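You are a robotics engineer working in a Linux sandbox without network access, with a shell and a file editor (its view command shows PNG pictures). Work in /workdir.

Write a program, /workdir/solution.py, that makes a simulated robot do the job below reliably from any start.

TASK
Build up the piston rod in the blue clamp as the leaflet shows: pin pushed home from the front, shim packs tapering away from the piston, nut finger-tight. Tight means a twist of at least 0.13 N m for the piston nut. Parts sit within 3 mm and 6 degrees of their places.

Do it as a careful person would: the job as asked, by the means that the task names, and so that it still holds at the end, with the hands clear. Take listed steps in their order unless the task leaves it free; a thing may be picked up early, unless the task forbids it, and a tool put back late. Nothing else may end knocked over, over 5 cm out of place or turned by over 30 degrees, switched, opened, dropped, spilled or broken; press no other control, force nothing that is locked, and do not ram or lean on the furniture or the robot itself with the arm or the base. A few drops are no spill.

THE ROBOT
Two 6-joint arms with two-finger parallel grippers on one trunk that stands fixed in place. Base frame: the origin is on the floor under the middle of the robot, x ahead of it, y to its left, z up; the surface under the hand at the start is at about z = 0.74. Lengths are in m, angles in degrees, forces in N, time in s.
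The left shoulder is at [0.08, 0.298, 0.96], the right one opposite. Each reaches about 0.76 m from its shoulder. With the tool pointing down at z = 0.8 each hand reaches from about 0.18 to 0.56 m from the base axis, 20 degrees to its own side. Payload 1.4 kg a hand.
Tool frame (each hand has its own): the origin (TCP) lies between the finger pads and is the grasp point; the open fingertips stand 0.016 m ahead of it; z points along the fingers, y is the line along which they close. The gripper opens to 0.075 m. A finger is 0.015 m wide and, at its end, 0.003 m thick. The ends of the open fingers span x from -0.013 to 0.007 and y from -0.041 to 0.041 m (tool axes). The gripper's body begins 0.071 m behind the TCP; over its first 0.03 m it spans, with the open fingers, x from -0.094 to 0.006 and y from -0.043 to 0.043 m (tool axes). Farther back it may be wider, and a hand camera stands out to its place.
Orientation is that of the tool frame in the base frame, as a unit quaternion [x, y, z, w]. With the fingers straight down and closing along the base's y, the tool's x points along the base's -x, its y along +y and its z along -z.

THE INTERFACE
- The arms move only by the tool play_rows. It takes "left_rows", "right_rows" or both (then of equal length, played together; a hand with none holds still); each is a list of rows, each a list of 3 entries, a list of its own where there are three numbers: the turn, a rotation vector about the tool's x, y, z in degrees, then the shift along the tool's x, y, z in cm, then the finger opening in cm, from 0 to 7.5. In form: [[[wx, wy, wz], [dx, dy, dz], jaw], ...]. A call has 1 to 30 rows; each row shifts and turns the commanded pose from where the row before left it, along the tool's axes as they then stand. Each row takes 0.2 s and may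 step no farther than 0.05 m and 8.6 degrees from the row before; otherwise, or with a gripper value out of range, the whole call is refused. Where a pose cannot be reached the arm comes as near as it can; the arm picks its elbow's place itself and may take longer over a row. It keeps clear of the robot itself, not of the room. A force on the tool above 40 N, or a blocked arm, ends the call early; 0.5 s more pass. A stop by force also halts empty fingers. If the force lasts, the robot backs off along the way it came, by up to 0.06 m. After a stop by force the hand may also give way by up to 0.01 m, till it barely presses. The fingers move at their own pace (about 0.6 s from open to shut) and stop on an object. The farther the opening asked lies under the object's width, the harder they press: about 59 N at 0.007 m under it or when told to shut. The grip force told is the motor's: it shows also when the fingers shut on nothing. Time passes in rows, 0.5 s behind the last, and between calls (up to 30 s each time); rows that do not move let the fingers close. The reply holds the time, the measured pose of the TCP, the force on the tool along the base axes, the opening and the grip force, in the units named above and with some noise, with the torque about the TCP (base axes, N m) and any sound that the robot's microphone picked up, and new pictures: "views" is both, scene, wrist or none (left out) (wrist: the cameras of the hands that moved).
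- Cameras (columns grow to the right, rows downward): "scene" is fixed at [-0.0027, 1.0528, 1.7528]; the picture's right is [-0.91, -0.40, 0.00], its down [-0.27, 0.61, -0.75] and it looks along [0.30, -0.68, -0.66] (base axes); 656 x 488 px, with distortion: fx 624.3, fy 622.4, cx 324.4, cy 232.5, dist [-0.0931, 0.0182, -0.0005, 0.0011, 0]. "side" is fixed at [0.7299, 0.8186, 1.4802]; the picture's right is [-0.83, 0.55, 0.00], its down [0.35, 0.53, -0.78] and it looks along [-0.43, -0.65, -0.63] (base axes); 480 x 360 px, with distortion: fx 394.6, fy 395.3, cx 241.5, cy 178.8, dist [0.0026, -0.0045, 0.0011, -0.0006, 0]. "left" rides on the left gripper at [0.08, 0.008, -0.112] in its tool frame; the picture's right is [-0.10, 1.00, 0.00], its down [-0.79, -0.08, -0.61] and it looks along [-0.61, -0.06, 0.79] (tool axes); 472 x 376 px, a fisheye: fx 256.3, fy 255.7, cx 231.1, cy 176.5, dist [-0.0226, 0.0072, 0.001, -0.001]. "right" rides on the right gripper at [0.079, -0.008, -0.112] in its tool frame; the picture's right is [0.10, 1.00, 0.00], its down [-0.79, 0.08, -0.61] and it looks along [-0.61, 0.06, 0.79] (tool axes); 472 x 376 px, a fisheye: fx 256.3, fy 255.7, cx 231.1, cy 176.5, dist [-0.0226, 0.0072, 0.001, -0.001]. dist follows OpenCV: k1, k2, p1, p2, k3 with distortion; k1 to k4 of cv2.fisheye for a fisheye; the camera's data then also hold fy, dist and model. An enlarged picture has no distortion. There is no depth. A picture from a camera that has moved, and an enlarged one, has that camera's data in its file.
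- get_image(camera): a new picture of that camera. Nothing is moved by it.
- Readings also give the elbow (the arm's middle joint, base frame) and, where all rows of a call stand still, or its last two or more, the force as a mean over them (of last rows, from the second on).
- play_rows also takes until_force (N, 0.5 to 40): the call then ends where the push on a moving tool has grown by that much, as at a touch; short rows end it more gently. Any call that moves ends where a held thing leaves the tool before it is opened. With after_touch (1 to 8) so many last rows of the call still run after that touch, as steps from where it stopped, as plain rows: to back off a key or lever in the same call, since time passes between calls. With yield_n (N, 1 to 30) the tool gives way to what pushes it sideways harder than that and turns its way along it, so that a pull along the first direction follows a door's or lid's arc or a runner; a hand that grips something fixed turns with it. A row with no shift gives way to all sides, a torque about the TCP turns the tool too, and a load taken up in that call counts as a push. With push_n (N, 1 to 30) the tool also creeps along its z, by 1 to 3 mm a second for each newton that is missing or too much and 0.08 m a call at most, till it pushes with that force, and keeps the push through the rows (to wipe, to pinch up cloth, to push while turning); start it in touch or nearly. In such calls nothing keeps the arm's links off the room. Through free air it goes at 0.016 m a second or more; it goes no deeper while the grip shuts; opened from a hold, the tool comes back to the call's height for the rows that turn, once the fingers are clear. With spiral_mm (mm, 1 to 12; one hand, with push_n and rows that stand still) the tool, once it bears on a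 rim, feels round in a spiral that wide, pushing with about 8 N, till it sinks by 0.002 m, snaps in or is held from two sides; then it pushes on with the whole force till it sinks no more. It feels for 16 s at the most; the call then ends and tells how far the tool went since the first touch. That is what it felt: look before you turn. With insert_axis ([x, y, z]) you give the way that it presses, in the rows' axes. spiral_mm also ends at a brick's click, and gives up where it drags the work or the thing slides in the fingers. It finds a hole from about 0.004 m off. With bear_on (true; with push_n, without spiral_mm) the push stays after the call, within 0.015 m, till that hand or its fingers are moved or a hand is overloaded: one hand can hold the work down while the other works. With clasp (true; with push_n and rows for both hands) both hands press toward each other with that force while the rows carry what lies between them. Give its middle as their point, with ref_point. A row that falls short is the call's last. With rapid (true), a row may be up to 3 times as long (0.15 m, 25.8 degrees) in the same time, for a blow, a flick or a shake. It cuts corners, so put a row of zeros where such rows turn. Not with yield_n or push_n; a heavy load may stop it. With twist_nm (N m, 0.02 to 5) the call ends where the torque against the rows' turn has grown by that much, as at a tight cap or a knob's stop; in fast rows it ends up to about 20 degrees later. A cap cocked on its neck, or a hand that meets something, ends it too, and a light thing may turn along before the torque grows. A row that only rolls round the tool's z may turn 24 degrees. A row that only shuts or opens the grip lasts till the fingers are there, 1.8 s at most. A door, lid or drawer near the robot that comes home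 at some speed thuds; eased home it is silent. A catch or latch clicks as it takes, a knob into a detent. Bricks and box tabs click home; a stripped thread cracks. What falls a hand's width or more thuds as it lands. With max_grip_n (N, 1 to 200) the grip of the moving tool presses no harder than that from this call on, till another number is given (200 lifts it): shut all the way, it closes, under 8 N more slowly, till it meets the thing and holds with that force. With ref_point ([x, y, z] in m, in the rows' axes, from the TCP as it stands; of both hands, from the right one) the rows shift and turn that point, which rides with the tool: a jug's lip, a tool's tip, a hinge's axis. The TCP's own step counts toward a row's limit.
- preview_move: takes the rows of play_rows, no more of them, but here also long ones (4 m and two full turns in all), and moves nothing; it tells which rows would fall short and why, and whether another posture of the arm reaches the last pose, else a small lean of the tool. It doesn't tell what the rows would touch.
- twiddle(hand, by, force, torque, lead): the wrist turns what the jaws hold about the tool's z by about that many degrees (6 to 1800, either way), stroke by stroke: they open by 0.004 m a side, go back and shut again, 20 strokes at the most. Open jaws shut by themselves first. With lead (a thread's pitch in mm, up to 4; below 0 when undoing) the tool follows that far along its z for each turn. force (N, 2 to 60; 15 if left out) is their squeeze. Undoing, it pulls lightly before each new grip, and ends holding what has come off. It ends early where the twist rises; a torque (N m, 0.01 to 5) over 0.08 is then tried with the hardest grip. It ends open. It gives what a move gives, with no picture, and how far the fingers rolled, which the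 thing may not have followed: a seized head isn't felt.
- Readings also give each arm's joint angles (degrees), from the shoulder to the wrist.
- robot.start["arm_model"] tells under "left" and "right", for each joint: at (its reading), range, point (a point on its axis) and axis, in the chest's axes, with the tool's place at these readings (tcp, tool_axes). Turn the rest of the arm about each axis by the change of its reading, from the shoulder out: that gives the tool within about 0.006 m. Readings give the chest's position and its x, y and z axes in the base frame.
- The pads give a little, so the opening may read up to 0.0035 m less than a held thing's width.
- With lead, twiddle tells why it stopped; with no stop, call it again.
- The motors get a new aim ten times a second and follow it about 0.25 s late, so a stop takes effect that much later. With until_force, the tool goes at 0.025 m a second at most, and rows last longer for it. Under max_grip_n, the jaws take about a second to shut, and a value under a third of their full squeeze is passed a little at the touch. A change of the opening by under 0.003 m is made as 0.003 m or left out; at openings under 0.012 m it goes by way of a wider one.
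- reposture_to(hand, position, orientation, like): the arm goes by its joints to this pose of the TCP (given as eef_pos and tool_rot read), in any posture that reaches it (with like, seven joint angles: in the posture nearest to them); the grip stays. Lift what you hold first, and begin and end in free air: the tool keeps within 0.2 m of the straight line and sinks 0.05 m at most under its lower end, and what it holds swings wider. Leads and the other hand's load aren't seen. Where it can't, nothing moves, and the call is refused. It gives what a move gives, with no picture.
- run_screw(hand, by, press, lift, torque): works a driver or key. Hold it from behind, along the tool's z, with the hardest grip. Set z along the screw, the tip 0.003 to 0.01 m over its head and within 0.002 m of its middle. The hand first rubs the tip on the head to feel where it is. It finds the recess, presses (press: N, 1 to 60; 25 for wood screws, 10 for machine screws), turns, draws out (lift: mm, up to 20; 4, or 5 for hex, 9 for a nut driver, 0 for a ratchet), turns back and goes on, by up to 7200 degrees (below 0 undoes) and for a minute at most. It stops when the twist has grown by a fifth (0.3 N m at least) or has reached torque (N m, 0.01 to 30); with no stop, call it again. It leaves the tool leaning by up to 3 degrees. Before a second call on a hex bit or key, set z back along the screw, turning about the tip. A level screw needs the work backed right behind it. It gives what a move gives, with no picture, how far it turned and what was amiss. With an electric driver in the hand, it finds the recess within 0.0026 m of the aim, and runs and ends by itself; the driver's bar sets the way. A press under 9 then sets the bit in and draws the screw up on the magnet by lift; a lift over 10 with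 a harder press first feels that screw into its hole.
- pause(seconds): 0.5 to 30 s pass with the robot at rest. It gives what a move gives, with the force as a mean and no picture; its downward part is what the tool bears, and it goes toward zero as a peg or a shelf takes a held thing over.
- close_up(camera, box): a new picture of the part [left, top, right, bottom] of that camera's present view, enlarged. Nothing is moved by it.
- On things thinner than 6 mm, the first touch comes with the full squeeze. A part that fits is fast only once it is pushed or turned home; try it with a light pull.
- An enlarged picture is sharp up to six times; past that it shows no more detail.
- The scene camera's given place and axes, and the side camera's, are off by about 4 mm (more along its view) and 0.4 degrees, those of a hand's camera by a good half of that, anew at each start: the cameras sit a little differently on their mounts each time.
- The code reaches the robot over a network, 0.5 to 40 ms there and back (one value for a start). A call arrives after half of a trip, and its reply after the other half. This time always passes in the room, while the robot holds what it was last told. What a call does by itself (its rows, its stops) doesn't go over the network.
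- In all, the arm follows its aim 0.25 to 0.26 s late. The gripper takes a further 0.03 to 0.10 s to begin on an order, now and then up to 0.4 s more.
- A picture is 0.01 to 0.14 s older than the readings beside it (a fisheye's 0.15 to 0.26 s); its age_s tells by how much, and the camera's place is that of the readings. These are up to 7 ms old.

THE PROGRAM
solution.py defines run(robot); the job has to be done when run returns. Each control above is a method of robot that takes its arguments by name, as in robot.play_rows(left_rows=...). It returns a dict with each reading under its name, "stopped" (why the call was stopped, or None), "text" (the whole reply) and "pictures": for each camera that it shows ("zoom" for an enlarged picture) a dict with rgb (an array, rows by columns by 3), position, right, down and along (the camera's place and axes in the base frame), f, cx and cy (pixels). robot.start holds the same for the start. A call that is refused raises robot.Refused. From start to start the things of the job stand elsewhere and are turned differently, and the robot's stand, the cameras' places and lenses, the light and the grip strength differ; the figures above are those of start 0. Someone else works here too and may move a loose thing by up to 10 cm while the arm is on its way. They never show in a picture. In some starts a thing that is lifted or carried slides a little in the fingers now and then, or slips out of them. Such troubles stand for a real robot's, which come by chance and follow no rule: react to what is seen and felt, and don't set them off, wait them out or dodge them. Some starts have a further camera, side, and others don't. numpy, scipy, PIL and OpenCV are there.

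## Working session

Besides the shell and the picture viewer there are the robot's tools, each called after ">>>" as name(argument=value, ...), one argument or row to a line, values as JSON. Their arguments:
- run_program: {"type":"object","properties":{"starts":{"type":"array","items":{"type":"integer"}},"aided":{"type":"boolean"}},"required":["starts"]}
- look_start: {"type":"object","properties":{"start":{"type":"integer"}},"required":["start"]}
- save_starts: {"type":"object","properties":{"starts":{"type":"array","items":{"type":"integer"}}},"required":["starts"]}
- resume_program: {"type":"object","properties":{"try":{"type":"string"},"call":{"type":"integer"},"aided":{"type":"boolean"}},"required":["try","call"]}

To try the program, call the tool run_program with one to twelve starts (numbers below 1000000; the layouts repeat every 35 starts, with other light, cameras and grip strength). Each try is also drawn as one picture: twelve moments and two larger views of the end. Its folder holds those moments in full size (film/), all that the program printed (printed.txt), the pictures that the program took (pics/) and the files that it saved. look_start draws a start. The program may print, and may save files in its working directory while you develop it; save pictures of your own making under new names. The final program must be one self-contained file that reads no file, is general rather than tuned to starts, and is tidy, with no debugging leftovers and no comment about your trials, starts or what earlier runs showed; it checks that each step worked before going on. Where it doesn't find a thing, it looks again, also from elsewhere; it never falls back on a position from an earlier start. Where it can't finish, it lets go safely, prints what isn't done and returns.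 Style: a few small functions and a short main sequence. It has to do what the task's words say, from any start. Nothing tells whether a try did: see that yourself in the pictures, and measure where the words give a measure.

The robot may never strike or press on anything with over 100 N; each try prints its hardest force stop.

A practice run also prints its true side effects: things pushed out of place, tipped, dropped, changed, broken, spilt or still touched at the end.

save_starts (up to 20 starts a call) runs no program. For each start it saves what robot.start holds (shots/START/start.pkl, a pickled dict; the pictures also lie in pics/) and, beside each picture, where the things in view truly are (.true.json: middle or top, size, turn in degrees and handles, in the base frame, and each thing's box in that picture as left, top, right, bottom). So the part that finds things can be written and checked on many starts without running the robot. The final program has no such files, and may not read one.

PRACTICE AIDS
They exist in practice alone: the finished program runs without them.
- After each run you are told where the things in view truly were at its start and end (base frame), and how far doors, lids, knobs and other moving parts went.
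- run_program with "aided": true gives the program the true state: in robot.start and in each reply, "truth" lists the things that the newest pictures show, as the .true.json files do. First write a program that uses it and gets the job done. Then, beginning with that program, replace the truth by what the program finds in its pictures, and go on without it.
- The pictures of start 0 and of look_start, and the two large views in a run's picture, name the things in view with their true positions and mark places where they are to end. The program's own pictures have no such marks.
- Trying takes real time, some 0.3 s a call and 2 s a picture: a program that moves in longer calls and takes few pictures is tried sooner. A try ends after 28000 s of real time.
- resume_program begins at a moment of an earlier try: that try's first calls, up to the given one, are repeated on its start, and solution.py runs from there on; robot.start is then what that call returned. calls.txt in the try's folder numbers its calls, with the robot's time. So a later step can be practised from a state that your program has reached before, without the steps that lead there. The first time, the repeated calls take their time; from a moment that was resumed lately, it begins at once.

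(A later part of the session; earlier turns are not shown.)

>>> run_program(
  starts=[2,14,16,5,10,15,19,22],
  aided=true,
)

```text
start 2: the program ran to its end; ended at 358 s after 335 calls; force stops 0; side effects: vr cap is still touched; picture: runs/040_start2/film.png
truly, at the start (base frame, m): eyed piston rod middle [0.518, 0.403, 0.852], turned -63.0 degrees; clamp pin middle [0.564, 0.315, 0.772], turned -63.0 degrees; bump washer middle [0.489, -0.062, 0.763], turned -59.0 degrees; bump rubber middle [0.43, 0.615, 0.755], turned -116.0 degrees; end cover middle [0.688, -0.028, 0.746], turned -53.0 degrees; seal head middle [0.695, 0.521, 0.751], turned -83.0 degrees; rod seal middle [0.354, 0.241, 0.744], turned 15.0 degrees; seal keeper middle [0.402, -0.197, 0.763], turned -59.0 degrees; top-out spring middle [0.368, 0.163, 0.755], turned -54.0 degrees; spring collar middle [0.464, 0.514, 0.744], turned 58.0 degrees; stop plate middle [0.5, -0.223, 0.764], turned -59.0 degrees; small shim pack middle [0.526, -0.124, 0.763], turned -59.0 degrees; large shim pack middle [0.438, -0.26, 0.763], turned -59.0 degrees; banded piston middle [0.374, 0.363, 0.747], turned -86.0 degrees; large shim pack middle [0.464, -0.161, 0.763], turned -59.0 degrees; medium shim pack middle [0.365, -0.135, 0.763], turned -59.0 degrees
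truly, at the end (base frame, m): eyed piston rod middle [0.53, 0.13, 0.876], turned -90.0 degrees; clamp pin middle [0.519, 0.13, 0.788], turned -90.0 degrees; bump washer middle [0.489, -0.062, 0.763], turned -59.0 degrees; bump rubber middle [0.43, 0.615, 0.755], turned -116.0 degrees; end cover middle [0.645, 0.0, 0.778], turned -55.0 degrees; seal head middle [0.695, 0.521, 0.751], turned -83.0 degrees; rod seal middle [0.354, 0.241, 0.744], turned 15.0 degrees; seal keeper middle [0.402, -0.197, 0.763], turned -59.0 degrees; top-out spring middle [0.368, 0.163, 0.755], turned -54.0 degrees; spring collar middle [0.464, 0.514, 0.744], turned 58.0 degrees; stop plate middle [0.5, -0.223, 0.764], turned -59.0 degrees; small shim pack middle [0.526, -0.124, 0.763], turned -59.0 degrees; large shim pack middle [0.438, -0.26, 0.763], turned -59.0 degrees; banded piston middle [0.374, 0.363, 0.747], turned -86.0 degrees; large shim pack middle [0.464, -0.161, 0.763], turned -59.0 degrees; medium shim pack middle [0.365, -0.135, 0.763], turned -59.0 degrees
Not done: no clear way for the left arm | still loose: end cover, bump washer, bump rubber, seal head, rod seal, seal keeper, spring, spring collar, stop plate, small blue shims, large blue shims, piston, large silver shims, medium silver shims, small silver shims, nut washer, nut
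Not done: no clear way for the left arm | still loose: end cover, bump washer, bump rubber, seal head, rod seal, seal keeper, spring, spring collar, stop plate, small blue shims, large blue shims, piston, large silver shims, medium silver shims, small silver shims, nut washer, nut
Not done: no clear way for the left arm | still loose: end cover, bump washer, bump rubber, seal head, rod seal, seal keeper, spring, spring collar, stop plate, small blue shims, large blue shims, piston, large silver shims, medium silver shims, small silver shims, nut washer, nut

start 14: the program ran to its end; ended at 1673 s after 1113 calls; force stops 0; side effects: none; picture: runs/040_start14/film.png
truly, at the start (base frame, m): eyed piston rod middle [0.597, 0.36, 0.852], turned -87.0 degrees; clamp pin middle [0.604, 0.26, 0.772], turned -87.0 degrees; bump washer middle [0.539, -0.112, 0.763], turned -91.0 degrees; bump rubber middle [0.592, 0.492, 0.755], turned 75.0 degrees; end cover middle [0.392, -0.014, 0.746], turned 107.0 degrees; seal head middle [0.493, 0.304, 0.751], turned -70.0 degrees; rod seal middle [0.614, 0.173, 0.744], turned -71.0 degrees; seal keeper middle [0.393, -0.181, 0.763], turned -91.0 degrees; top-out spring middle [0.747, 0.213, 0.755], turned -134.0 degrees; spring collar middle [0.358, 0.428, 0.744], turned 91.0 degrees; stop plate middle [0.463, -0.254, 0.764], turned -91.0 degrees; small shim pack middle [0.537, -0.184, 0.763], turned -91.0 degrees; large shim pack middle [0.391, -0.253, 0.763], turned -91.0 degrees; banded piston middle [0.375, 0.219, 0.747], turned -90.0 degrees; large shim pack middle [0.465, -0.182, 0.763], turned -91.0 degrees; medium shim pack middle [0.395, -0.109, 0.763], turned -91.0 degrees
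truly, at the end (base frame, m): eyed piston rod middle [0.53, 0.03, 0.876], turned -90.0 degrees; clamp pin middle [0.519, 0.03, 0.788], turned -91.0 degrees; bump washer middle [0.53, 0.03, 0.811], turned -85.0 degrees; bump rubber middle [0.592, 0.492, 0.755], turned 75.0 degrees; end cover middle [0.53, 0.03, 0.819], turned 81.0 degrees; seal head middle [0.493, 0.304, 0.751], turned -70.0 degrees; rod seal middle [0.614, 0.173, 0.744], turned -71.0 degrees; seal keeper middle [0.393, -0.181, 0.763], turned -91.0 degrees; top-out spring middle [0.7, 0.334, 0.751], turned -141.0 degrees; spring collar middle [0.358, 0.428, 0.744], turned 91.0 degrees; stop plate middle [0.463, -0.254, 0.764], turned -91.0 degrees; small shim pack middle [0.537, -0.184, 0.763], turned -91.0 degrees; large shim pack middle [0.391, -0.253, 0.763], turned -91.0 degrees; banded piston middle [0.375, 0.219, 0.747], turned -90.0 degrees; large shim pack middle [0.465, -0.182, 0.763], turned -91.0 degrees; medium shim pack middle [0.53, 0.03, 0.935], turned -7.0 degrees

start 16: the program ran to its end; ended at 616 s after 477 calls; force stops 0; side effects: vr collar is still touched; picture: runs/040_start16/film.png
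truly, at the start (base frame, m): eyed piston rod middle [0.544, 0.411, 0.852], turned -107.0 degrees; clamp pin middle [0.516, 0.314, 0.772], turned -107.0 degrees; bump washer middle [0.646, -0.168, 0.763], turned -111.0 degrees; bump rubber middle [0.671, 0.067, 0.755], turned 162.0 degrees; end cover middle [0.404, 0.473, 0.746], turned -151.0 degrees; seal head middle [0.499, 0.566, 0.751], turned -126.0 degrees; rod seal middle [0.423, 0.041, 0.744], turned 39.0 degrees; seal keeper middle [0.486, -0.185, 0.763], turned -111.0 degrees; top-out spring middle [0.317, 0.032, 0.755], turned 32.0 degrees; spring collar middle [0.785, 0.348, 0.744], turned -148.0 degrees; stop plate middle [0.528, -0.277, 0.764], turned -111.0 degrees; small shim pack middle [0.621, -0.235, 0.763], turned -111.0 degrees; large shim pack middle [0.461, -0.252, 0.763], turned -111.0 degrees; banded piston middle [0.394, 0.239, 0.747], turned -67.0 degrees; large shim pack middle [0.554, -0.21, 0.763], turned -111.0 degrees; medium shim pack middle [0.512, -0.117, 0.763], turned -111.0 degrees
truly, at the end (base frame, m): eyed piston rod middle [0.53, 0.08, 0.876], turned -90.0 degrees; clamp pin middle [0.519, 0.08, 0.788], turned -90.0 degrees; bump washer middle [0.646, -0.168, 0.763], turned -111.0 degrees; bump rubber middle [0.531, 0.08, 0.825], turned -163.0 degrees; end cover middle [0.404, 0.473, 0.746], turned -151.0 degrees; seal head middle [0.499, 0.566, 0.751], turned -126.0 degrees; rod seal middle [0.423, 0.041, 0.744], turned 39.0 degrees; seal keeper middle [0.486, -0.185, 0.763], turned -111.0 degrees; top-out spring middle [0.317, 0.032, 0.755], turned 32.0 degrees; spring collar middle [0.717, 0.35, 0.777], turned -150.0 degrees; stop plate middle [0.528, -0.277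, 0.764], turned -111.0 degrees; small shim pack middle [0.621, -0.235, 0.763], turned -111.0 degrees; large shim pack middle [0.461, -0.252, 0.763], turned -111.0 degrees; banded piston middle [0.394, 0.239, 0.747], turned -67.0 degrees; large shim pack middle [0.554, -0.21, 0.763], turned -111.0 degrees; medium shim pack middle [0.512, -0.117, 0.763], turned -111.0 degrees
Not done: no clear way for the left arm | still loose: spring collar, bump washer, end cover, seal head, rod seal, seal keeper, spring, stop plate, small blue shims, large blue shims, piston, large silver shims, medium silver shims, small silver shims, nut washer, nut
Not done: no clear way for the left arm | still loose: spring collar, bump washer, end cover, seal head, rod seal, seal keeper, spring, stop plate, small blue shims, large blue shims, piston, large silver shims, medium silver shims, small silver shims, nut washer, nut
Not done: no clear way for the left arm | still loose: spring collar, bump washer, end cover, seal head, rod seal, seal keeper, spring, stop plate, small blue shims, large blue shims, piston, large silver shims, medium silver shims, small silver shims, nut washer, nut

start 5: the program ran to its end; ended at 1764 s after 866 calls; force stops 0; side effects: none; picture: runs/040_start5/film.png
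truly, at the start (base frame, m): eyed piston rod middle [0.505, 0.316, 0.852], turned -113.0 degrees; clamp pin middle [0.467, 0.223, 0.772], turned -113.0 degrees; bump washer middle [0.53, -0.226, 0.763], turned -94.0 degrees; bump rubber middle [0.314, 0.185, 0.755], turned 88.0 degrees; end cover middle [0.568, 0.003, 0.746], turned 74.0 degrees; seal head middle [0.253, 0.248, 0.751], turned -97.0 degrees; rod seal middle [0.303, -0.057, 0.744], turned -81.0 degrees; seal keeper middle [0.382, -0.289, 0.763], turned -94.0 degrees; top-out spring middle [0.567, -0.073, 0.755], turned -144.0 degrees; spring collar middle [0.456, 0.442, 0.744], turned 69.0 degrees; stop plate middle [0.449, -0.365, 0.764], turned -94.0 degrees; small shim pack middle [0.525, -0.298, 0.763], turned -94.0 degrees; large shim pack middle [0.377, -0.361, 0.763], turned -94.0 degrees; banded piston middle [0.239, 0.132, 0.747], turned -83.0 degrees; large shim pack middle [0.453, -0.293, 0.763], turned -94.0 degrees; medium shim pack middle [0.386, -0.217, 0.763], turned -94.0 degrees
truly, at the end (base frame, m): eyed piston rod middle [0.43, -0.02, 0.876], turned -90.0 degrees; clamp pin middle [0.419, -0.02, 0.788], turned 89.0 degrees; bump washer middle [0.53, -0.226, 0.763], turned -94.0 degrees; bump rubber middle [0.314, 0.185, 0.755], turned 88.0 degrees; end cover middle [0.568, 0.003, 0.746], turned 74.0 degrees; seal head middle [0.106, 0.192, 0.057], turned -124.0 degrees; rod seal middle [0.303, -0.057, 0.744], turned -81.0 degrees; seal keeper middle [0.382, -0.289, 0.763], turned -94.0 degrees; top-out spring middle [0.567, -0.073, 0.755], turned -144.0 degrees; spring collar middle [0.456, 0.442, 0.744], turned 69.0 degrees; stop plate middle [0.449, -0.365, 0.764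], turned -94.0 degrees; small shim pack middle [0.525, -0.298, 0.763], turned -94.0 degrees; large shim pack middle [0.377, -0.361, 0.763], turned -94.0 degrees; banded piston middle [0.239, 0.132, 0.747], turned -83.0 degrees; large shim pack middle [0.453, -0.293, 0.763], turned -94.0 degrees; medium shim pack middle [0.386, -0.217, 0.763], turned -94.0 degrees

start 10: the program ran to its end; ended at 1895 s after 1095 calls; force stops 0; side effects: vr bump on the floor; picture: runs/040_start10/film.png
truly, at the start (base frame, m): eyed piston rod middle [0.592, 0.362, 0.852], turned -91.0 degrees; clamp pin middle [0.592, 0.262, 0.772], turned -91.0 degrees; bump washer middle [0.608, -0.209, 0.763], turned -103.0 degrees; bump rubber middle [0.405, 0.122, 0.755], turned 20.0 degrees; end cover middle [0.484, 0.156, 0.746], turned -135.0 degrees; seal head middle [0.401, 0.266, 0.751], turned 79.0 degrees; rod seal middle [0.484, 0.036, 0.744], turned 167.0 degrees; seal keeper middle [0.452, -0.248, 0.763], turned -103.0 degrees; top-out spring middle [0.579, 0.161, 0.755], turned -64.0 degrees; spring collar middle [0.432, 0.414, 0.744], turned -173.0 degrees; stop plate middle [0.507, -0.334, 0.764], turned -103.0 degrees; small shim pack middle [0.593, -0.28, 0.763], turned -103.0 degrees; large shim pack middle [0.436, -0.319, 0.763], turned -103.0 degrees; banded piston middle [0.477, 0.255, 0.747], turned -117.0 degrees; large shim pack middle [0.522, -0.264, 0.763], turned -103.0 degrees; medium shim pack middle [0.468, -0.178, 0.763], turned -103.0 degrees
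truly, at the end (base frame, m):

start 15: the program ran to its end; ended at 2230 s after 1481 calls; force stops 0; side effects: none; picture: runs/040_start15/film.png
truly, at the start (base frame, m): eyed piston rod middle [0.43, 0.397, 0.852], turned -94.0 degrees; clamp pin middle [0.424, 0.297, 0.772], turned -94.0 degrees; bump washer middle [0.341, -0.118, 0.763], turned -52.0 degrees; bump rubber middle [0.258, 0.114, 0.755], turned -40.0 degrees; end cover middle [0.488, 0.049, 0.746], turned 73.0 degrees; seal head middle [0.267, 0.533, 0.751], turned -37.0 degrees; rod seal middle [0.279, 0.05, 0.744], turned -90.0 degrees; seal keeper middle [0.272, -0.263, 0.763], turned -52.0 degrees; top-out spring middle [0.377, 0.21, 0.755], turned -75.0 degrees; spring collar middle [0.535, 0.251, 0.744], turned -155.0 degrees; stop plate middle [0.373, -0.276, 0.764], turned -52.0 degrees; small shim pack middle [0.385, -0.175, 0.763], turned -52.0 degrees; large shim pack middle [0.316, -0.32, 0.763], turned -52.0 degrees; banded piston middle [0.216, 0.306, 0.747], turned -99.0 degrees; large shim pack middle [0.328, -0.219, 0.763], turned -52.0 degrees; medium shim pack middle [0.227, -0.206, 0.763], turned -52.0 degrees
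truly, at the end (base frame, m): eyed piston rod middle [0.38, 0.08, 0.876], turned -90.0 degrees; clamp pin middle [0.365, 0.185, 0.751], turned -79.0 degrees; bump washer middle [0.341, -0.118, 0.763], turned -52.0 degrees; bump rubber middle [0.258, 0.114, 0.755], turned -40.0 degrees; end cover middle [0.38, 0.08, 0.816], turned 80.0 degrees; seal head middle [0.267, 0.533, 0.751], turned -37.0 degrees; rod seal middle [0.279, 0.05, 0.744], turned -90.0 degrees; seal keeper middle [0.271, -0.263, 0.763], turned -52.0 degrees; top-out spring middle [0.358, 0.161, 0.755], turned -109.0 degrees; spring collar middle [0.535, 0.251, 0.744], turned -155.0 degrees; stop plate middle [0.38, 0.08, 0.936], turned 15.0 degrees; small shim pack middle [0.385, -0.175, 0.763], turned -52.0 degrees; large shim pack middle [0.316, -0.32, 0.763], turned -52.0 degrees; banded piston middle [0.38, 0.08, 0.945], turned -141.0 degrees; large shim pack middle [0.38, 0.08, 0.953], turned -28.0 degrees; medium shim pack middle [0.227, -0.206, 0.763], turned -52.0 degrees

start 19: the program ran to its end; ended at 2440 s after 1154 calls; force stops 0; side effects: none; picture: runs/040_start19/film.png
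truly, at the start (base frame, m): eyed piston rod middle [0.496, 0.446, 0.852], turned -94.0 degrees; clamp pin middle [0.49, 0.347, 0.772], turned -94.0 degrees; bump washer middle [0.441, -0.098, 0.763], turned -106.0 degrees; bump rubber middle [0.278, 0.06, 0.755], turned 74.0 degrees; end cover middle [0.306, 0.543, 0.746], turned 153.0 degrees; seal head middle [0.361, 0.306, 0.751], turned 20.0 degrees; rod seal middle [0.254, 0.258, 0.744], turned 73.0 degrees; seal keeper middle [0.283, -0.128, 0.763], turned -106.0 degrees; top-out spring middle [0.223, 0.119, 0.755], turned 51.0 degrees; spring collar middle [0.515, 0.564, 0.744], turned -2.0 degrees; stop plate middle [0.332, -0.217, 0.764], turned -106.0 degrees; small shim pack middle [0.421, -0.167, 0.763], turned -106.0 degrees; large shim pack middle [0.263, -0.197, 0.763], turned -106.0 degrees; banded piston middle [0.274, 0.36, 0.747], turned -120.0 degrees; large shim pack middle [0.352, -0.148, 0.763], turned -106.0 degrees; medium shim pack middle [0.302, -0.059, 0.763], turned -106.0 degrees
truly, at the end (base frame, m): eyed piston rod middle [0.38, 0.13, 0.876], turned -90.0 degrees; clamp pin middle [0.369, 0.13, 0.788], turned 90.0 degrees; bump washer middle [0.441, -0.098, 0.763], turned -106.0 degrees; bump rubber middle [0.38, 0.13, 0.825], turned -1.0 degrees; end cover middle [0.306, 0.543, 0.746], turned 153.0 degrees; seal head middle [0.361, 0.306, 0.751], turned 20.0 degrees; rod seal middle [0.254, 0.258, 0.744], turned 73.0 degrees; seal keeper middle [0.283, -0.128, 0.763], turned -106.0 degrees; top-out spring middle [0.283, 0.087, 0.751], turned 31.0 degrees; spring collar middle [0.515, 0.564, 0.744], turned -2.0 degrees; stop plate middle [0.332, -0.217, 0.764], turned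 -106.0 degrees; small shim pack middle [0.421, -0.167, 0.763], turned -106.0 degrees; large shim pack middle [0.263, -0.197, 0.763], turned -106.0 degrees; banded piston middle [0.274, 0.36, 0.747], turned -120.0 degrees; large shim pack middle [0.352, -0.148, 0.763], turned -106.0 degrees; medium shim pack middle [0.302, -0.059, 0.763], turned -106.0 degrees

start 22: the program ran to its end; ended at 221 s after 159 calls; force stops 0; side effects: vr rod is still touched; picture: runs/040_start22/film.png
truly, at the start (base frame, m): eyed piston rod middle [0.401, 0.19, 0.852], turned -96.0 degrees; clamp pin middle [0.392, 0.091, 0.772], turned -96.0 degrees; bump washer middle [0.448, -0.314, 0.763], turned -113.0 degrees; bump rubber middle [0.331, -0.094, 0.755], turned 95.0 degrees; end cover middle [0.272, -0.169, 0.746], turned 91.0 degrees; seal head middle [0.264, -0.08, 0.751], turned -147.0 degrees; rod seal middle [0.263, 0.366, 0.744], turned -69.0 degrees; seal keeper middle [0.288, -0.324, 0.763], turned -113.0 degrees; top-out spring middle [0.358, -0.147, 0.755], turned -123.0 degrees; spring collar middle [0.276, 0.245, 0.744], turned -138.0 degrees; stop plate middle [0.326, -0.419, 0.764], turned -113.0 degrees; small shim pack middle [0.42, -0.38, 0.763], turned -113.0 degrees; large shim pack middle [0.26, -0.39, 0.763], turned -113.0 degrees; banded piston middle [0.293, 0.137, 0.747], turned 175.0 degrees; large shim pack middle [0.354, -0.352, 0.763], turned -113.0 degrees; medium shim pack middle [0.316, -0.258, 0.763], turned -113.0 degrees
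truly, at the end (base frame, m): eyed piston rod middle [0.206, -0.411, 1.015], turned -154.0 degrees; clamp pin middle [0.389, 0.087, 0.772], turned -96.0 degrees; bump washer middle [0.448, -0.314, 0.763], turned -113.0 degrees; bump rubber middle [0.331, -0.094, 0.755], turned 95.0 degrees; end cover middle [0.272, -0.169, 0.746], turned 91.0 degrees; seal head middle [0.264, -0.08, 0.751], turned -147.0 degrees; rod seal middle [0.263, 0.366, 0.744], turned -69.0 degrees; seal keeper middle [0.288, -0.324, 0.763], turned -113.0 degrees; top-out spring middle [0.358, -0.147, 0.755], turned -123.0 degrees; spring collar middle [0.276, 0.245, 0.744], turned -138.0 degrees; stop plate middle [0.326, -0.419, 0.764], turned -113.0 degrees; small shim pack middle [0.42, -0.38, 0.763], turned -113.0 degrees; large shim pack middle [0.26, -0.39, 0.763], turned -113.0 degrees; banded piston middle [0.293, 0.137, 0.747], turned 175.0 degrees; large shim pack middle [0.354, -0.352, 0.763], turned -113.0 degrees; medium shim pack middle [0.316, -0.258, 0.763], turned -113.0 degrees
Not done: no clear way for the right arm | still loose: rod, pin, bump washer, bump rubber, end cover, seal head, rod seal, seal keeper, spring, spring collar, stop plate, small blue shims, large blue shims, piston, large silver shims, medium silver shims, small silver shims, nut washer, nut
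Not done: no clear way for the right arm | still loose: rod, pin, bump washer, bump rubber, end cover, seal head, rod seal, seal keeper, spring, spring collar, stop plate, small blue shims, large blue shims, piston, large silver shims, medium silver shims, small silver shims, nut washer, nut
```

```bash
cd /workdir; ls runs | tail -12; wc -l dev/src/*.py
```

```text
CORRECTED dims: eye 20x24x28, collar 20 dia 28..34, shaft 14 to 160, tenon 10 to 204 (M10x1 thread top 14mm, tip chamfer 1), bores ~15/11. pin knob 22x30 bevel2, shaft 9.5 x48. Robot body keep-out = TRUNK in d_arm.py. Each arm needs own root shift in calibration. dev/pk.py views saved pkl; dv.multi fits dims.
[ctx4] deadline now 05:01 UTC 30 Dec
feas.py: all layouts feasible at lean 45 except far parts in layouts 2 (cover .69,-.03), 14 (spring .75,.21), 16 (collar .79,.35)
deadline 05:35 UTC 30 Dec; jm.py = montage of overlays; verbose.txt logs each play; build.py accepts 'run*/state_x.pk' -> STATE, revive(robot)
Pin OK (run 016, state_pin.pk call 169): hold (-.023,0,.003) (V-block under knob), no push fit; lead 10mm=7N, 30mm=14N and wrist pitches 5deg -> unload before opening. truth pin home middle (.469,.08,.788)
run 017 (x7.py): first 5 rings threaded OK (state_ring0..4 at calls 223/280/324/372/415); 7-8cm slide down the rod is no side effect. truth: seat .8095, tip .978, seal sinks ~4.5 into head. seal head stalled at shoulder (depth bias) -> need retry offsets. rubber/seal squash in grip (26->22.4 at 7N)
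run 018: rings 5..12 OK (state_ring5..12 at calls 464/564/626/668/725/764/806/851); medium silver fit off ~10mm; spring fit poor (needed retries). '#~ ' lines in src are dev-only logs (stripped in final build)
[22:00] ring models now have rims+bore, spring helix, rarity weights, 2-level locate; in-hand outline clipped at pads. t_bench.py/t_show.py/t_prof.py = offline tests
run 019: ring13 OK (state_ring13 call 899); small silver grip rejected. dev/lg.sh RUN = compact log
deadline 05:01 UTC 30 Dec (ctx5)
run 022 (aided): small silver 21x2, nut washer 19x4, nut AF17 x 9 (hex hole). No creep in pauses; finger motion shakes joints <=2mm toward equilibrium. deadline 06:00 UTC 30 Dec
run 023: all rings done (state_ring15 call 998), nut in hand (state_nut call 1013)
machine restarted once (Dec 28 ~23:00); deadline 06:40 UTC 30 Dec
039_start41
039_start42
039_start43
039_start44
040_start10
040_start14
040_start15
040_start16
040_start19
040_start2
040_start22
040_start5
  114 dev/src/a_core.py
  239 dev/src/b_see.py
   73 dev/src/c_shapes.py
  342 dev/src/d_arm.py
  245 dev/src/e_parts.py
  104 dev/src/f_find.py
  146 dev/src/g_bench.py
  232 dev/src/h_take.py
  128 dev/src/i_fit.py
   91 dev/src/j_nut.py
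   24 dev/src/k_main.py
 1738 total
```

```bash
cd /workdir; cat dev/src/a_core.py dev/src/d_arm.py
```

```text
"""Builds up the valved piston rod in the blue clamp."""
import functools
import itertools

import cv2
import numpy as np
from scipy.optimize import least_squares, linear_sum_assignment
from scipy.spatial.transform import Rotation

TABLE = 0.74
EX, EY, UP = np.eye(3)
norm = np.linalg.norm


class Trouble(Exception):
    """A step could not be done."""


# ---------------------------------------------------------------- geometry

def unit(v):
    return v / norm(v, axis=-1, keepdims=True)


def turn(vector):
    """Rotation matrix of a rotation vector in degrees."""
    return cv2.Rodrigues(np.radians(np.asarray(vector, float)))[0]


def turn_of(R):
    """Rotation vector, in degrees, of a rotation matrix."""
    sine = np.array([R[2, 1] - R[1, 2], R[0, 2] - R[2, 0], R[1, 0] - R[0, 1]]) / 2
    return np.degrees(sine / (norm(sine) + 1e-15) * np.arctan2(norm(sine), (np.trace(R) - 1) / 2))


def bearing(v):
    return np.degrees(np.arctan2(v[1], v[0]))


def angle_gap(a, b):
    return abs((a - b + 180) % 360 - 180)


def elevation(v):
    return np.degrees(np.arctan2(v[2], norm(v[:2])))


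def level(p, z):
    return np.array([p[0], p[1], z])


class Pose:
    """A rigid placement; calling it maps points, @ chains placements."""

    def __init__(self, p=(0, 0, 0), R=np.eye(3)):
        self.p, self.R = np.array(p, float), R

    def __call__(self, points):
        return np.asarray(points, float) @ self.R.T + self.p

    def __matmul__(self, other):
        return Pose(self(other.p), self.R @ other.R)

    def __add__(self, shift):
        return Pose(self.p + shift, self.R)

    @property
    def inv(self):
        return Pose(-self.R.T @ self.p, self.R.T)


def attitude(heading, lean, bank=0):
    """Fingers leaning from straight down toward a heading, hand camera underneath."""
    return turn(UP * heading) @ turn(EX * bank) @ turn(EY * -lean) @ np.diag([-1.0, 1, -1])


# -------------------------------------------------------------- kinematics

UPPER, FORE, WRIST, HAND, OFFSET, BEND = 0.264, 0.2522, 0.074, 0.1663, 0.044, 13.77
LOW, HIGH = np.array([[-140, -85, 47, -85, -85, -114], [140, 115, 172, 85, 85, 114]])


def joints_for(root, tool):
    w = tool([-OFFSET, 0, -HAND]) - root
    back = turn(UP * -bearing(w))
    (u, _, v), (x, _, z) = back @ w, (back @ tool.R).T
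    pitch = np.arctan2(z[0], -z[2])
    x0 = np.array([-np.cos(pitch), 0, -np.sin(pitch)])
    u, v = u - 0.02 - WRIST * np.sin(pitch), v + WRIST * np.cos(pitch)
    d = np.hypot(u, v)
    elbow, rise = np.degrees(np.arccos(np.clip(
        [(UPPER ** 2 + FORE ** 2 - d * d) / (2 * UPPER * FORE),
         (UPPER ** 2 + d * d - FORE ** 2) / (2 * UPPER * d)], -1, 1)))
    rise += bearing((u, v))
    return np.array([bearing(w), 90 - rise, 180 + BEND - elbow,
                     rise + elbow - 90 - BEND - np.degrees(pitch),
                     np.degrees(np.arcsin(z[1])), bearing((x @ x0, x @ np.cross(z, x0)))])


def chain(root, q):
    """The tool's pose, and the shoulder, elbow and the two wrist points."""
    upper, fore, pitch, swing, roll = np.radians(
        [90 - q[1], 90 + BEND - q[1] - q[2], 180 - q[1] - q[2] - q[3], q[4], q[5]])
    base = Pose(root, turn(UP * q[0]))
    points = base(np.cumsum([[0.02, 0, 0], [UPPER * np.cos(upper), 0, UPPER * np.sin(upper)],
                             [FORE * np.cos(fore), 0, FORE * np.sin(fore)],
                             [WRIST * np.sin(pitch), 0, -WRIST * np.cos(pitch)]], 0))
    s, c = np.sin(pitch), np.cos(pitch)
    z = np.array([s * np.cos(swing), np.sin(swing), -c * np.cos(swing)])
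    x0, y0 = np.array([-c, 0, -s]), np.array([-s * np.sin(swing), np.cos(swing), c * np.sin(swing)])
    R = base.R @ np.array([x0 * np.cos(roll) + y0 * np.sin(roll), y0 * np.cos(roll) - x0 * np.sin(roll), z]).T
    return Pose(points[3] + R @ [OFFSET, 0, HAND], R), points


# -------------------------------------------------------------------- arms

OPEN, GRASP, GAZE = 0.075, np.array([0.002, 0, 0.0105]), np.array([-0.28, 0, 0.96])
STIFFNESS = np.array([80, 80, 80, 15, 12, 10])


def hand_at(point, heading, lean):
    """The hand's pose with the middle of its pads at a point."""
    R = attitude(heading, lean)
    return Pose(point - R @ GRASP, R)


def lattice(low, high, step=0.011):
    axes = [np.linspace(a, b, int(np.ceil((b - a) / step)) + 1) for a, b in zip(low, high)]
    return np.stack(np.meshgrid(*axes), -1).reshape(-1, 3)


FINGER = np.vstack([lattice([back, 0, z], [0.007, thick, z]) for z, back, thick in [
    (0.016, -0.004, 0.003), (0.006, -0.013, 0.006), (-0.005, -0.023, 0.009), (-0.018, -0.035, 0.012),
    (-0.032, -0.048, 0.016), (-0.045, -0.072, 0.02), (-0.057, -0.094, 0.023), (-0.069, -0.094, 0.023)]])
BODY = np.vstack([lattice([-0.094, -0.043, -0.09], [0.006, 0.043, -0.071]),
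                  lattice([-0.074, -0.03, -0.15], [-0.014, 0.03, -0.1], 0.015),
                  lattice([-0.005, -0.02, -0.133], [0.098, 0.02, -0.112], 0.015)])


class Solid:
    """An upright block with rounded corners that stands on the table."""

    def __init__(self, pose, top, radius=0.0, half=(0, 0)):
        self.pose, self.top, self.radius, self.half = pose, top, radius, np.array(half)

    def distance(self, points):
        out = abs(self.pose.inv(points)[:, :2]) - self.half
        aside = norm(np.maximum(out, 0), axis=1) + np.minimum(out.max(1), 0) - self.radius
        return np.maximum(aside, points[:, 2] - self.top)


TRUNK = [Solid(Pose(), 0.857, half=(0.162, 0.44))] + [Solid(Pose([0.06, y, 0]), 0.99, 0.09) for y in (-0.3, 0.3)]
TOP = Solid(Pose([0.7, 0, 0]), TABLE, half=(0.6, 1.0))
HEADROOM = Solid(Pose([0.7, 0, 0]), 0.976, half=(0.4, 1.0))
UNKNOWN = Solid(Pose([0.6, 0, 0]), 0.95, half=(0.4, 1.0))


def reachable(q, spare=0):
    return bool((q > LOW + spare).all() and (q < HIGH - spare).all())


def between(a, b, step):
    """Postures on the way from a to b, a coarse choice first."""
    way = np.linspace(a, b, int(np.ceil(abs(b - a).max() / step)) + 1)[1:]
    return np.vstack([way[4::8], np.delete(way, np.s_[4::8], 0)])


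class Arm:
    """One arm. Poses are true ones: the readings, corrected by the joint offsets found in calibration."""

    def __init__(self, robot, name, side):
        self.robot, self.name, self.side, self.jaw = robot, name, side, OPEN
        self.root = self.nominal = np.array([0.06, 0.3 * side, 0.96])
        self.offsets, self.skew, self.part, self.held = np.zeros(6), Pose(), None, None
        self.note(robot.start)
        self.aim = self.read
        self.lens = robot.start["pictures"].get(name) or robot.get_image(camera=name)["pictures"][name]
        self.mount = self.read.inv @ camera_pose(self.lens)

    def note(self, reply):
        self.width, self.force, self.torque = (np.array(reply[self.name + key]) for key in ("_grip_width", "_contact_force", "_torque"))
        self.read = Pose(reply[self.name + "_eef_pos"], Rotation.from_quat(reply[self.name + "_tool_rot"]).as_matrix())
        if self.part and (self.width < 0.5 * self.part.width or "left the tool" in (reply.get("stopped") or "")):
            self.part.astray = True
            self.part, self.aim = None, self.read
            raise Trouble("it slipped out of the fingers")
        return reply

    @property
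    def load(self):
        """The corners of the part that is held, in the tool's frame."""
        return self.held(np.vstack(self.part.pieces)[::3]) if self.part else np.zeros((0, 3))

    @property
    def joints(self):
        return joints_for(self.nominal, self.read) + self.offsets

    @property
    def tool(self):
        return self.pose_at(self.joints)

    def pose_at(self, q):
        return chain(self.root, q)[0]

    def posture(self, tool):
        return joints_for(self.root, tool)

    def as_read(self, tool):
        return chain(self.nominal, self.posture(tool) - self.offsets)[0]

    def clearance(self, q, solids, jaw=None, load=None):
        """How near the arm and its load come to a solid or the robot's trunk, or the hand's body to the table."""
        tool, links = chain(self.root, q)
        finger = FINGER + EY * (jaw or max(self.jaw, self.width)) / 2
        hand = np.vstack([BODY, finger, finger * [1, -1, 1], self.load if load is None else load])
        limbs = np.vstack([np.linspace(links[1], links[2], 12), np.linspace(links[2], links[3], 4)])
        points, girth = np.vstack([tool(hand), limbs]), np.r_[np.zeros(len(hand)), [0.04] * 11, [0.058] * 5]
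        lowest, as_read = (points[:, 2] - girth).min(), chain(self.nominal, q - self.offsets)[0](hand)
        gaps = [solid.distance(points) - girth for solid in solids if solid.top > lowest - 0.04]
        return np.concatenate(gaps + [solid.distance(as_read) for solid in TRUNK] + [points[:len(BODY), 2] - TABLE - 0.003]).min()

    def play(self, poses, **options):
        """Commands these poses, one a row. Tells why it was stopped, if it was."""
        for first in range(0, len(poses), 30):
            batch = poses[first:first + 30]
            steps = [a.inv @ b for a, b in zip([self.aim] + batch, batch)]
            rows = [[turn_of(step.R).round(5).tolist(), (step.p * 100).round(5).tolist(), self.jaw * 100] for step in steps]
            reply = self.note(self.robot.play_rows(**{self.name + "_rows": rows}, **options))
            self.aim = self.read if reply["stopped"] or "out of reach" in reply["text"] else batch[-1]
            if reply["stopped"]:
                return reply["stopped"]

    def follow(self, path):
        """Goes through a list of postures, keeping the lead that makes up for the weight of a load."""
        sag = UP * np.clip(self.aim.p[2] - self.read.p[2], 0, 0.03 * bool(self.part))
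        poses, last = [], joints_for(self.nominal, self.aim + -sag)
        for q in np.clip(np.array(path) - self.offsets, LOW, HIGH):
            if abs(q - last).max() > 0.01:
                fine = [chain(self.nominal, a)[0] for a in np.linspace(last, q, 9)]
                steps = [a.inv @ b for a, b in zip(fine, fine[1:])]
                count = 8 * max(max(norm(step.p) / 0.046, norm(turn_of(step.R)) / 7.5) for step in steps)
                poses += [chain(self.nominal, a)[0] + sag for a in np.linspace(last, q, int(count) + 2)[1:]]
                last = q
        return self.play(poses)

    def shift(self, way, spin=np.zeros(3), pace=0.01, **options):
        """Moves the command along a straight line."""
        shares = np.linspace(0, 1, int(max(norm(way) / pace, norm(spin) / 5)) + 2)[1:]
        return self.play([Pose(self.aim.p + way * s, turn(spin * s) @ self.aim.R) for s in shares], **options)

    def move(self, goal, **options):
        """Goes straight to a pose, keeping the lead that the command has over the soft joints."""
        goal = self.as_read(goal)
        spin = turn_of(goal.R @ self.read.R.T)
        return self.shift(goal.p - self.read.p, spin * (norm(spin) > 0.6), **options)

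    def settle(self, goal, within):
        """Repeats a move until friction leaves the hand near enough. Tells whether nothing kept it away."""
        lead = self.aim.p - self.read.p
        for _ in range(8):
            stopped = self.move(goal)
            miss, strain = norm((self.tool.p - goal.p) * [1, 1, 0.5]), self.aim.p - self.read.p - lead
            if not stopped and norm(strain) > 0.025 and miss > 0.004:
                self.shift(-strain)
                break
            if stopped or miss < within:
                break
        return miss < within + 0.003

    def glide(self, goal, step):
        """Goes straight to a pose in steps, each of which makes up for the sideways error of the last."""
        axis = unit(goal.p - self.tool.p)
        for _ in range(int(norm(goal.p - self.tool.p) / step) + 8):
            left = (goal.p - self.tool.p) @ axis
            if left < 0.001 or self.move(goal + axis * -max(left - step, 0)):
                return

    def bracing(self, axis):
        """The sideways lead that keeps the soft arm from skidding, for each unit by which it presses along an axis."""
        tool, q = self.tool, self.joints
        levers = np.array([self.pose_at(q + nudge).p - tool.p for nudge in np.eye(6) / 10])
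        give = levers.T / STIFFNESS @ levers @ axis
        return 0.8 * (give / (give @ axis) - axis)

    def stir(self, axis, radius):
        """Feels round in a circle."""
        angles, across = np.arange(1, 16) * 0.6, np.linalg.svd([axis])[2][1:]
        loop = radius * np.interp(angles, [0, 1.8, 8, 9.6], [0, 1, 1, 0]) * [np.cos(angles), np.sin(angles)]
        return self.play([self.aim + aside for aside in loop.T @ across] + [self.aim])

    def slide(self, goal, axis, lead, stirs=(), press=0.0):
        """Pushes along an axis toward a pose. Where the command runs ahead by lead, it feels round with each
        of the stirs in turn, and then eases off but for press. Gives what is left of the way."""
        start, asked, braced, stirs, bracing = self.tool.p, 0, 0, list(stirs), self.bracing(axis)
        while True:
            gap, done = goal.p - self.tool.p, (self.tool.p - start) @ axis
            left, aside, lag = gap @ axis, gap - gap @ axis * axis, asked - done
            if left < 0.0012 or (lag > lead and not (stirs and left > 0.003)):
                break
            more = 0 if lag > lead else min(left + 0.001, 0.003 if done < 0.008 or lag > 0.003 else 0.012)
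            brace = max(lag + more * (lag > 0.003) - 0.002, 0)
            way = axis * more + bracing * (brace - braced) + aside * (1 - 0.0012 / max(norm(aside), 0.0012))
            asked, braced = asked + more, brace
            if self.shift(way, pace=0.0065) or (not more and self.stir(axis, stirs.pop(0))):
                return (goal.p - self.tool.p) @ axis
        if lag > 0.004 + press:
            self.shift(axis * (0.002 + press - lag) + bracing * (press - braced))
        return left

    def back_off(self):
        self.shift(unit(level(self.tool.R[:, 2], 0)) * -0.04 + UP * 0.04, pace=0.015)

    def swing(self, centre, lean, heading, step=20, **options):
        """Sets the jaws, then turns to a heading about the upright through centre, by step degrees a row."""
        start = bearing(self.tool.R[:, 2])
        headings = np.linspace(start, heading, int(abs(heading - start) / (step + 0.5)) + 2)[1:]
        return self.play([self.aim] + [self.as_read(hand_at(centre, h, lean)) for h in headings], rapid=True, **options)

    def grip(self, jaw, force=200):
        self.jaw = jaw
        self.play([self.aim] * 3, max_grip_n=force)

    def release(self, jaw):
        self.part = None
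        self.grip(jaw)

    def ascent(self, q, height, radius):
        """The postures on a straight way up to a height and to a radius from the shoulder, as far as the arm allows."""
        tool = self.pose_at(q)
        out = level(tool.p - self.root, 0)
        for r in np.arange(radius or norm(out), 0.15, -0.02):
            way = unit(out) * (r - norm(out)) + UP * max(0, height - tool.p[2])
            if reachable(self.posture(tool + way)):
                shares = np.linspace(0, 1, int(np.ceil(norm(way) / 0.08)) + 1)
                return [np.clip(self.posture(tool + way * share), LOW, HIGH) for share in shares]
        return [q]

    def route(self, goal, solids):
        """A short way to a posture that keeps clear of the solids: up, across and down."""
        ends = [(q, self.clearance(q, solids) - 0.004) for q in (self.joints, goal)]
        ups, downs = ({tuple(map(tuple, self.ascent(q, height, radius))) for radius in (None, 0.42, 0.3)
                       for height in (0, 0.83, 0.88, 0.95, 1.03, 1.08, 1.14)} for q, _ in ends)
        ways = sorted((up + down[::-1] for up in ups for down in downs), key=lambda way: abs(np.diff(way, axis=0)).max(1).sum())

        @functools.cache
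        def is_clear(a, b, margin):
            return all(self.clearance(q, solids) > min([margin] + [least + 0.001 * abs(q - end).max() for end, least in ends])
                       for q in between(np.array(a), np.array(b), 2.0))

        for margin, way in itertools.product((0.03, 0.015, 0.006), ways):
            if all(is_clear(a, b, margin) for a, b in zip(way, way[1:])):
                return way[1:]
        raise Trouble("no clear way for the %s arm" % self.name)

    def travel(self, goal, solids):
        if self.follow(self.route(self.posture(goal), solids + [TOP])):
            raise Trouble("the %s arm met something on its way" % self.name)

    def park(self, solids):
        home = Pose([0.22, 0.42 * self.side, 1.03], attitude(30 * self.side, 20))
        if norm(self.tool.p - home.p) > 0.04:
            self.travel(home, solids)

    def look(self, point, half, behind=False):
        """An enlarged picture of what lies within half (m) of a point, which may be behind the hand and its load."""
        self.note(self.robot.pause(seconds=0.5))
        camera, size = self.tool @ self.skew @ self.mount, np.array(self.lens["rgb"].shape[1::-1])
        reach = np.clip(self.lens["f"] * half / norm(point - camera.p), 30, 180)
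        middle = np.clip(View(self.lens, camera).project(point), reach, size - reach)
        box = [int(v) for v in np.r_[middle - reach, middle + reach]]
        view = View(self.robot.close_up(camera=self.name, box=box)["pictures"]["zoom"], camera)
        finger = FINGER[FINGER[:, 2] > -0.05] + EY * self.width / 2
        for corners in (finger, finger * [1, -1, 1], self.load) if behind else ():
            view.hide(self.tool(corners))
        return view


# ------------------------------------------------------------- calibration

def find_fingertips(arm):
    """Corrects the hand camera's place by where it sees the fingertips."""
    view = arm.look(arm.tool(UP * 0.016), 0.055)
    pose, share = locate(view, fingers_shape(arm.width), arm.tool, [0.05] * 3 + [0.004] * 3)
    #~ log('tips',fmt(arm.tool.inv@pose),round(share,2))
    if share > 0.7:
        arm.mount = arm.mount + -arm.tool.inv(pose.p)
    return share > 0.7


def viewpoints(arm, target, banks=(0,)):
    """The postures, high above the table, from which the target is in plain view, steepest first."""
    outward = bearing(target - arm.root)
    for lean, aside, bank, height in itertools.product(range(-15, 46, 10), (0, 20, -20, 45, -45, 70, -70), banks, (1.13, 1.08)):
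        R = attitude(outward + aside, lean, bank)
        tool = Pose(target + R @ GAZE * (height - target[2]) / (R @ GAZE)[2] - R @ arm.mount.p, R)
        q = arm.posture(tool)
        if reachable(q, 4) and tool.p[0] > 0.2 and tool.p[1] * arm.side > -0.1 and arm.clearance(q, [HEADROOM], OPEN) > 0.02:
            yield q


def varied(postures, count):
    """Some postures that are as unlike as can be."""
    chosen = postures[:1]
    while len(chosen) < min(count, len(postures)):
        chosen.append(max(postures, key=lambda q: min(norm((q - c) * [2, 2, 1.5, 1, 1, 0.6]) for c in chosen)))
    return chosen


def calibrate(arms, sightings, clamp):
    """Finds the arms' joint offsets and roots at which all sightings of the clamp agree. Gives the clamp's pose."""
    doubt = np.tile([0.7, 1, 1, 4, 4, 4, 7, 7, 2, 0.3, 0.3, 0.3], 2)

    def unpack(x):
        for arm, errors in zip(arms, x[:24].reshape(2, 12)):
            arm.offsets, arm.root, arm.skew = errors[:6], arm.nominal + errors[6:9] / 1000, Pose(R=turn(errors[9:]))
        return Pose(level(x[24:] / 1000, TABLE), turn(UP * x[26]))

    def misfit(x):
        home, errors = unpack(x).inv, [x[:24] / doubt]
        for arm, q, seen in sightings:
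            error = home @ arm.pose_at(q + arm.offsets) @ arm.skew @ arm.mount @ seen
            errors.append(np.r_[1000 * error(UP * 0.03) - UP * 30, 4 * turn_of(error.R)])
        return np.concatenate(errors)

    return unpack(least_squares(misfit, np.r_[np.zeros(24), clamp.p[:2] * 1000, 0], loss="soft_l1").x)


def rough_clamp(pictures):
    """Where the largest blue thing stands."""
    grid = lattice([0.25, -0.2, 0.785], [0.7, 0.25, 0.785], 0.003)
    grid = grid.reshape(-1, len(np.unique(grid[:, 0])), 3)
    votes = sum(cv2.blur(is_blue(View(picture).colours(grid)).astype(np.float32), (17, 19)) for picture in pictures.values())
    return Pose(level(grid[np.unravel_index(votes.argmax(), votes.shape)], TABLE))


def measure_arms(arms, clamp):
    """Lets each arm view the clamp from all round, and calibrates by that. Gives the clamp's pose."""
    sightings = []
    for arm in arms:
        fingers_seen, count = False, len(sightings)
        for q in varied([q for q in viewpoints(arm, clamp(UP * 0.03), (0, 15, -15)) if abs(q[5]) < 70], 8):
            arm.travel(arm.pose_at(q), [UNKNOWN])
            fingers_seen = fingers_seen or find_fingertips(arm)
            view = arm.look(clamp(UP * 0.03), 0.115)
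            seen = see_clamp(view, clamp)
            if seen:
                sightings.append((arm, arm.joints - arm.offsets, view.pose.inv @ seen))
                clamp = calibrate(arms, sightings, clamp)
        arm.park([UNKNOWN])
        #~ log('cal',arm.name,fingers_seen,len(sightings)-count,clamp.p,arm.offsets.round(1))
        if len(sightings) < count + 3:
            raise Trouble("the clamp was not found")
    #~ log('cal worst',np.max([abs(np.r_[e(UP*.03)*1000-UP*30,turn_of(e.R)]) for e in [clamp.inv@arm.pose_at(q+arm.offsets)@arm.skew@arm.mount@seen for arm,q,seen in sightings]],0).round(1))
    return clamp
```

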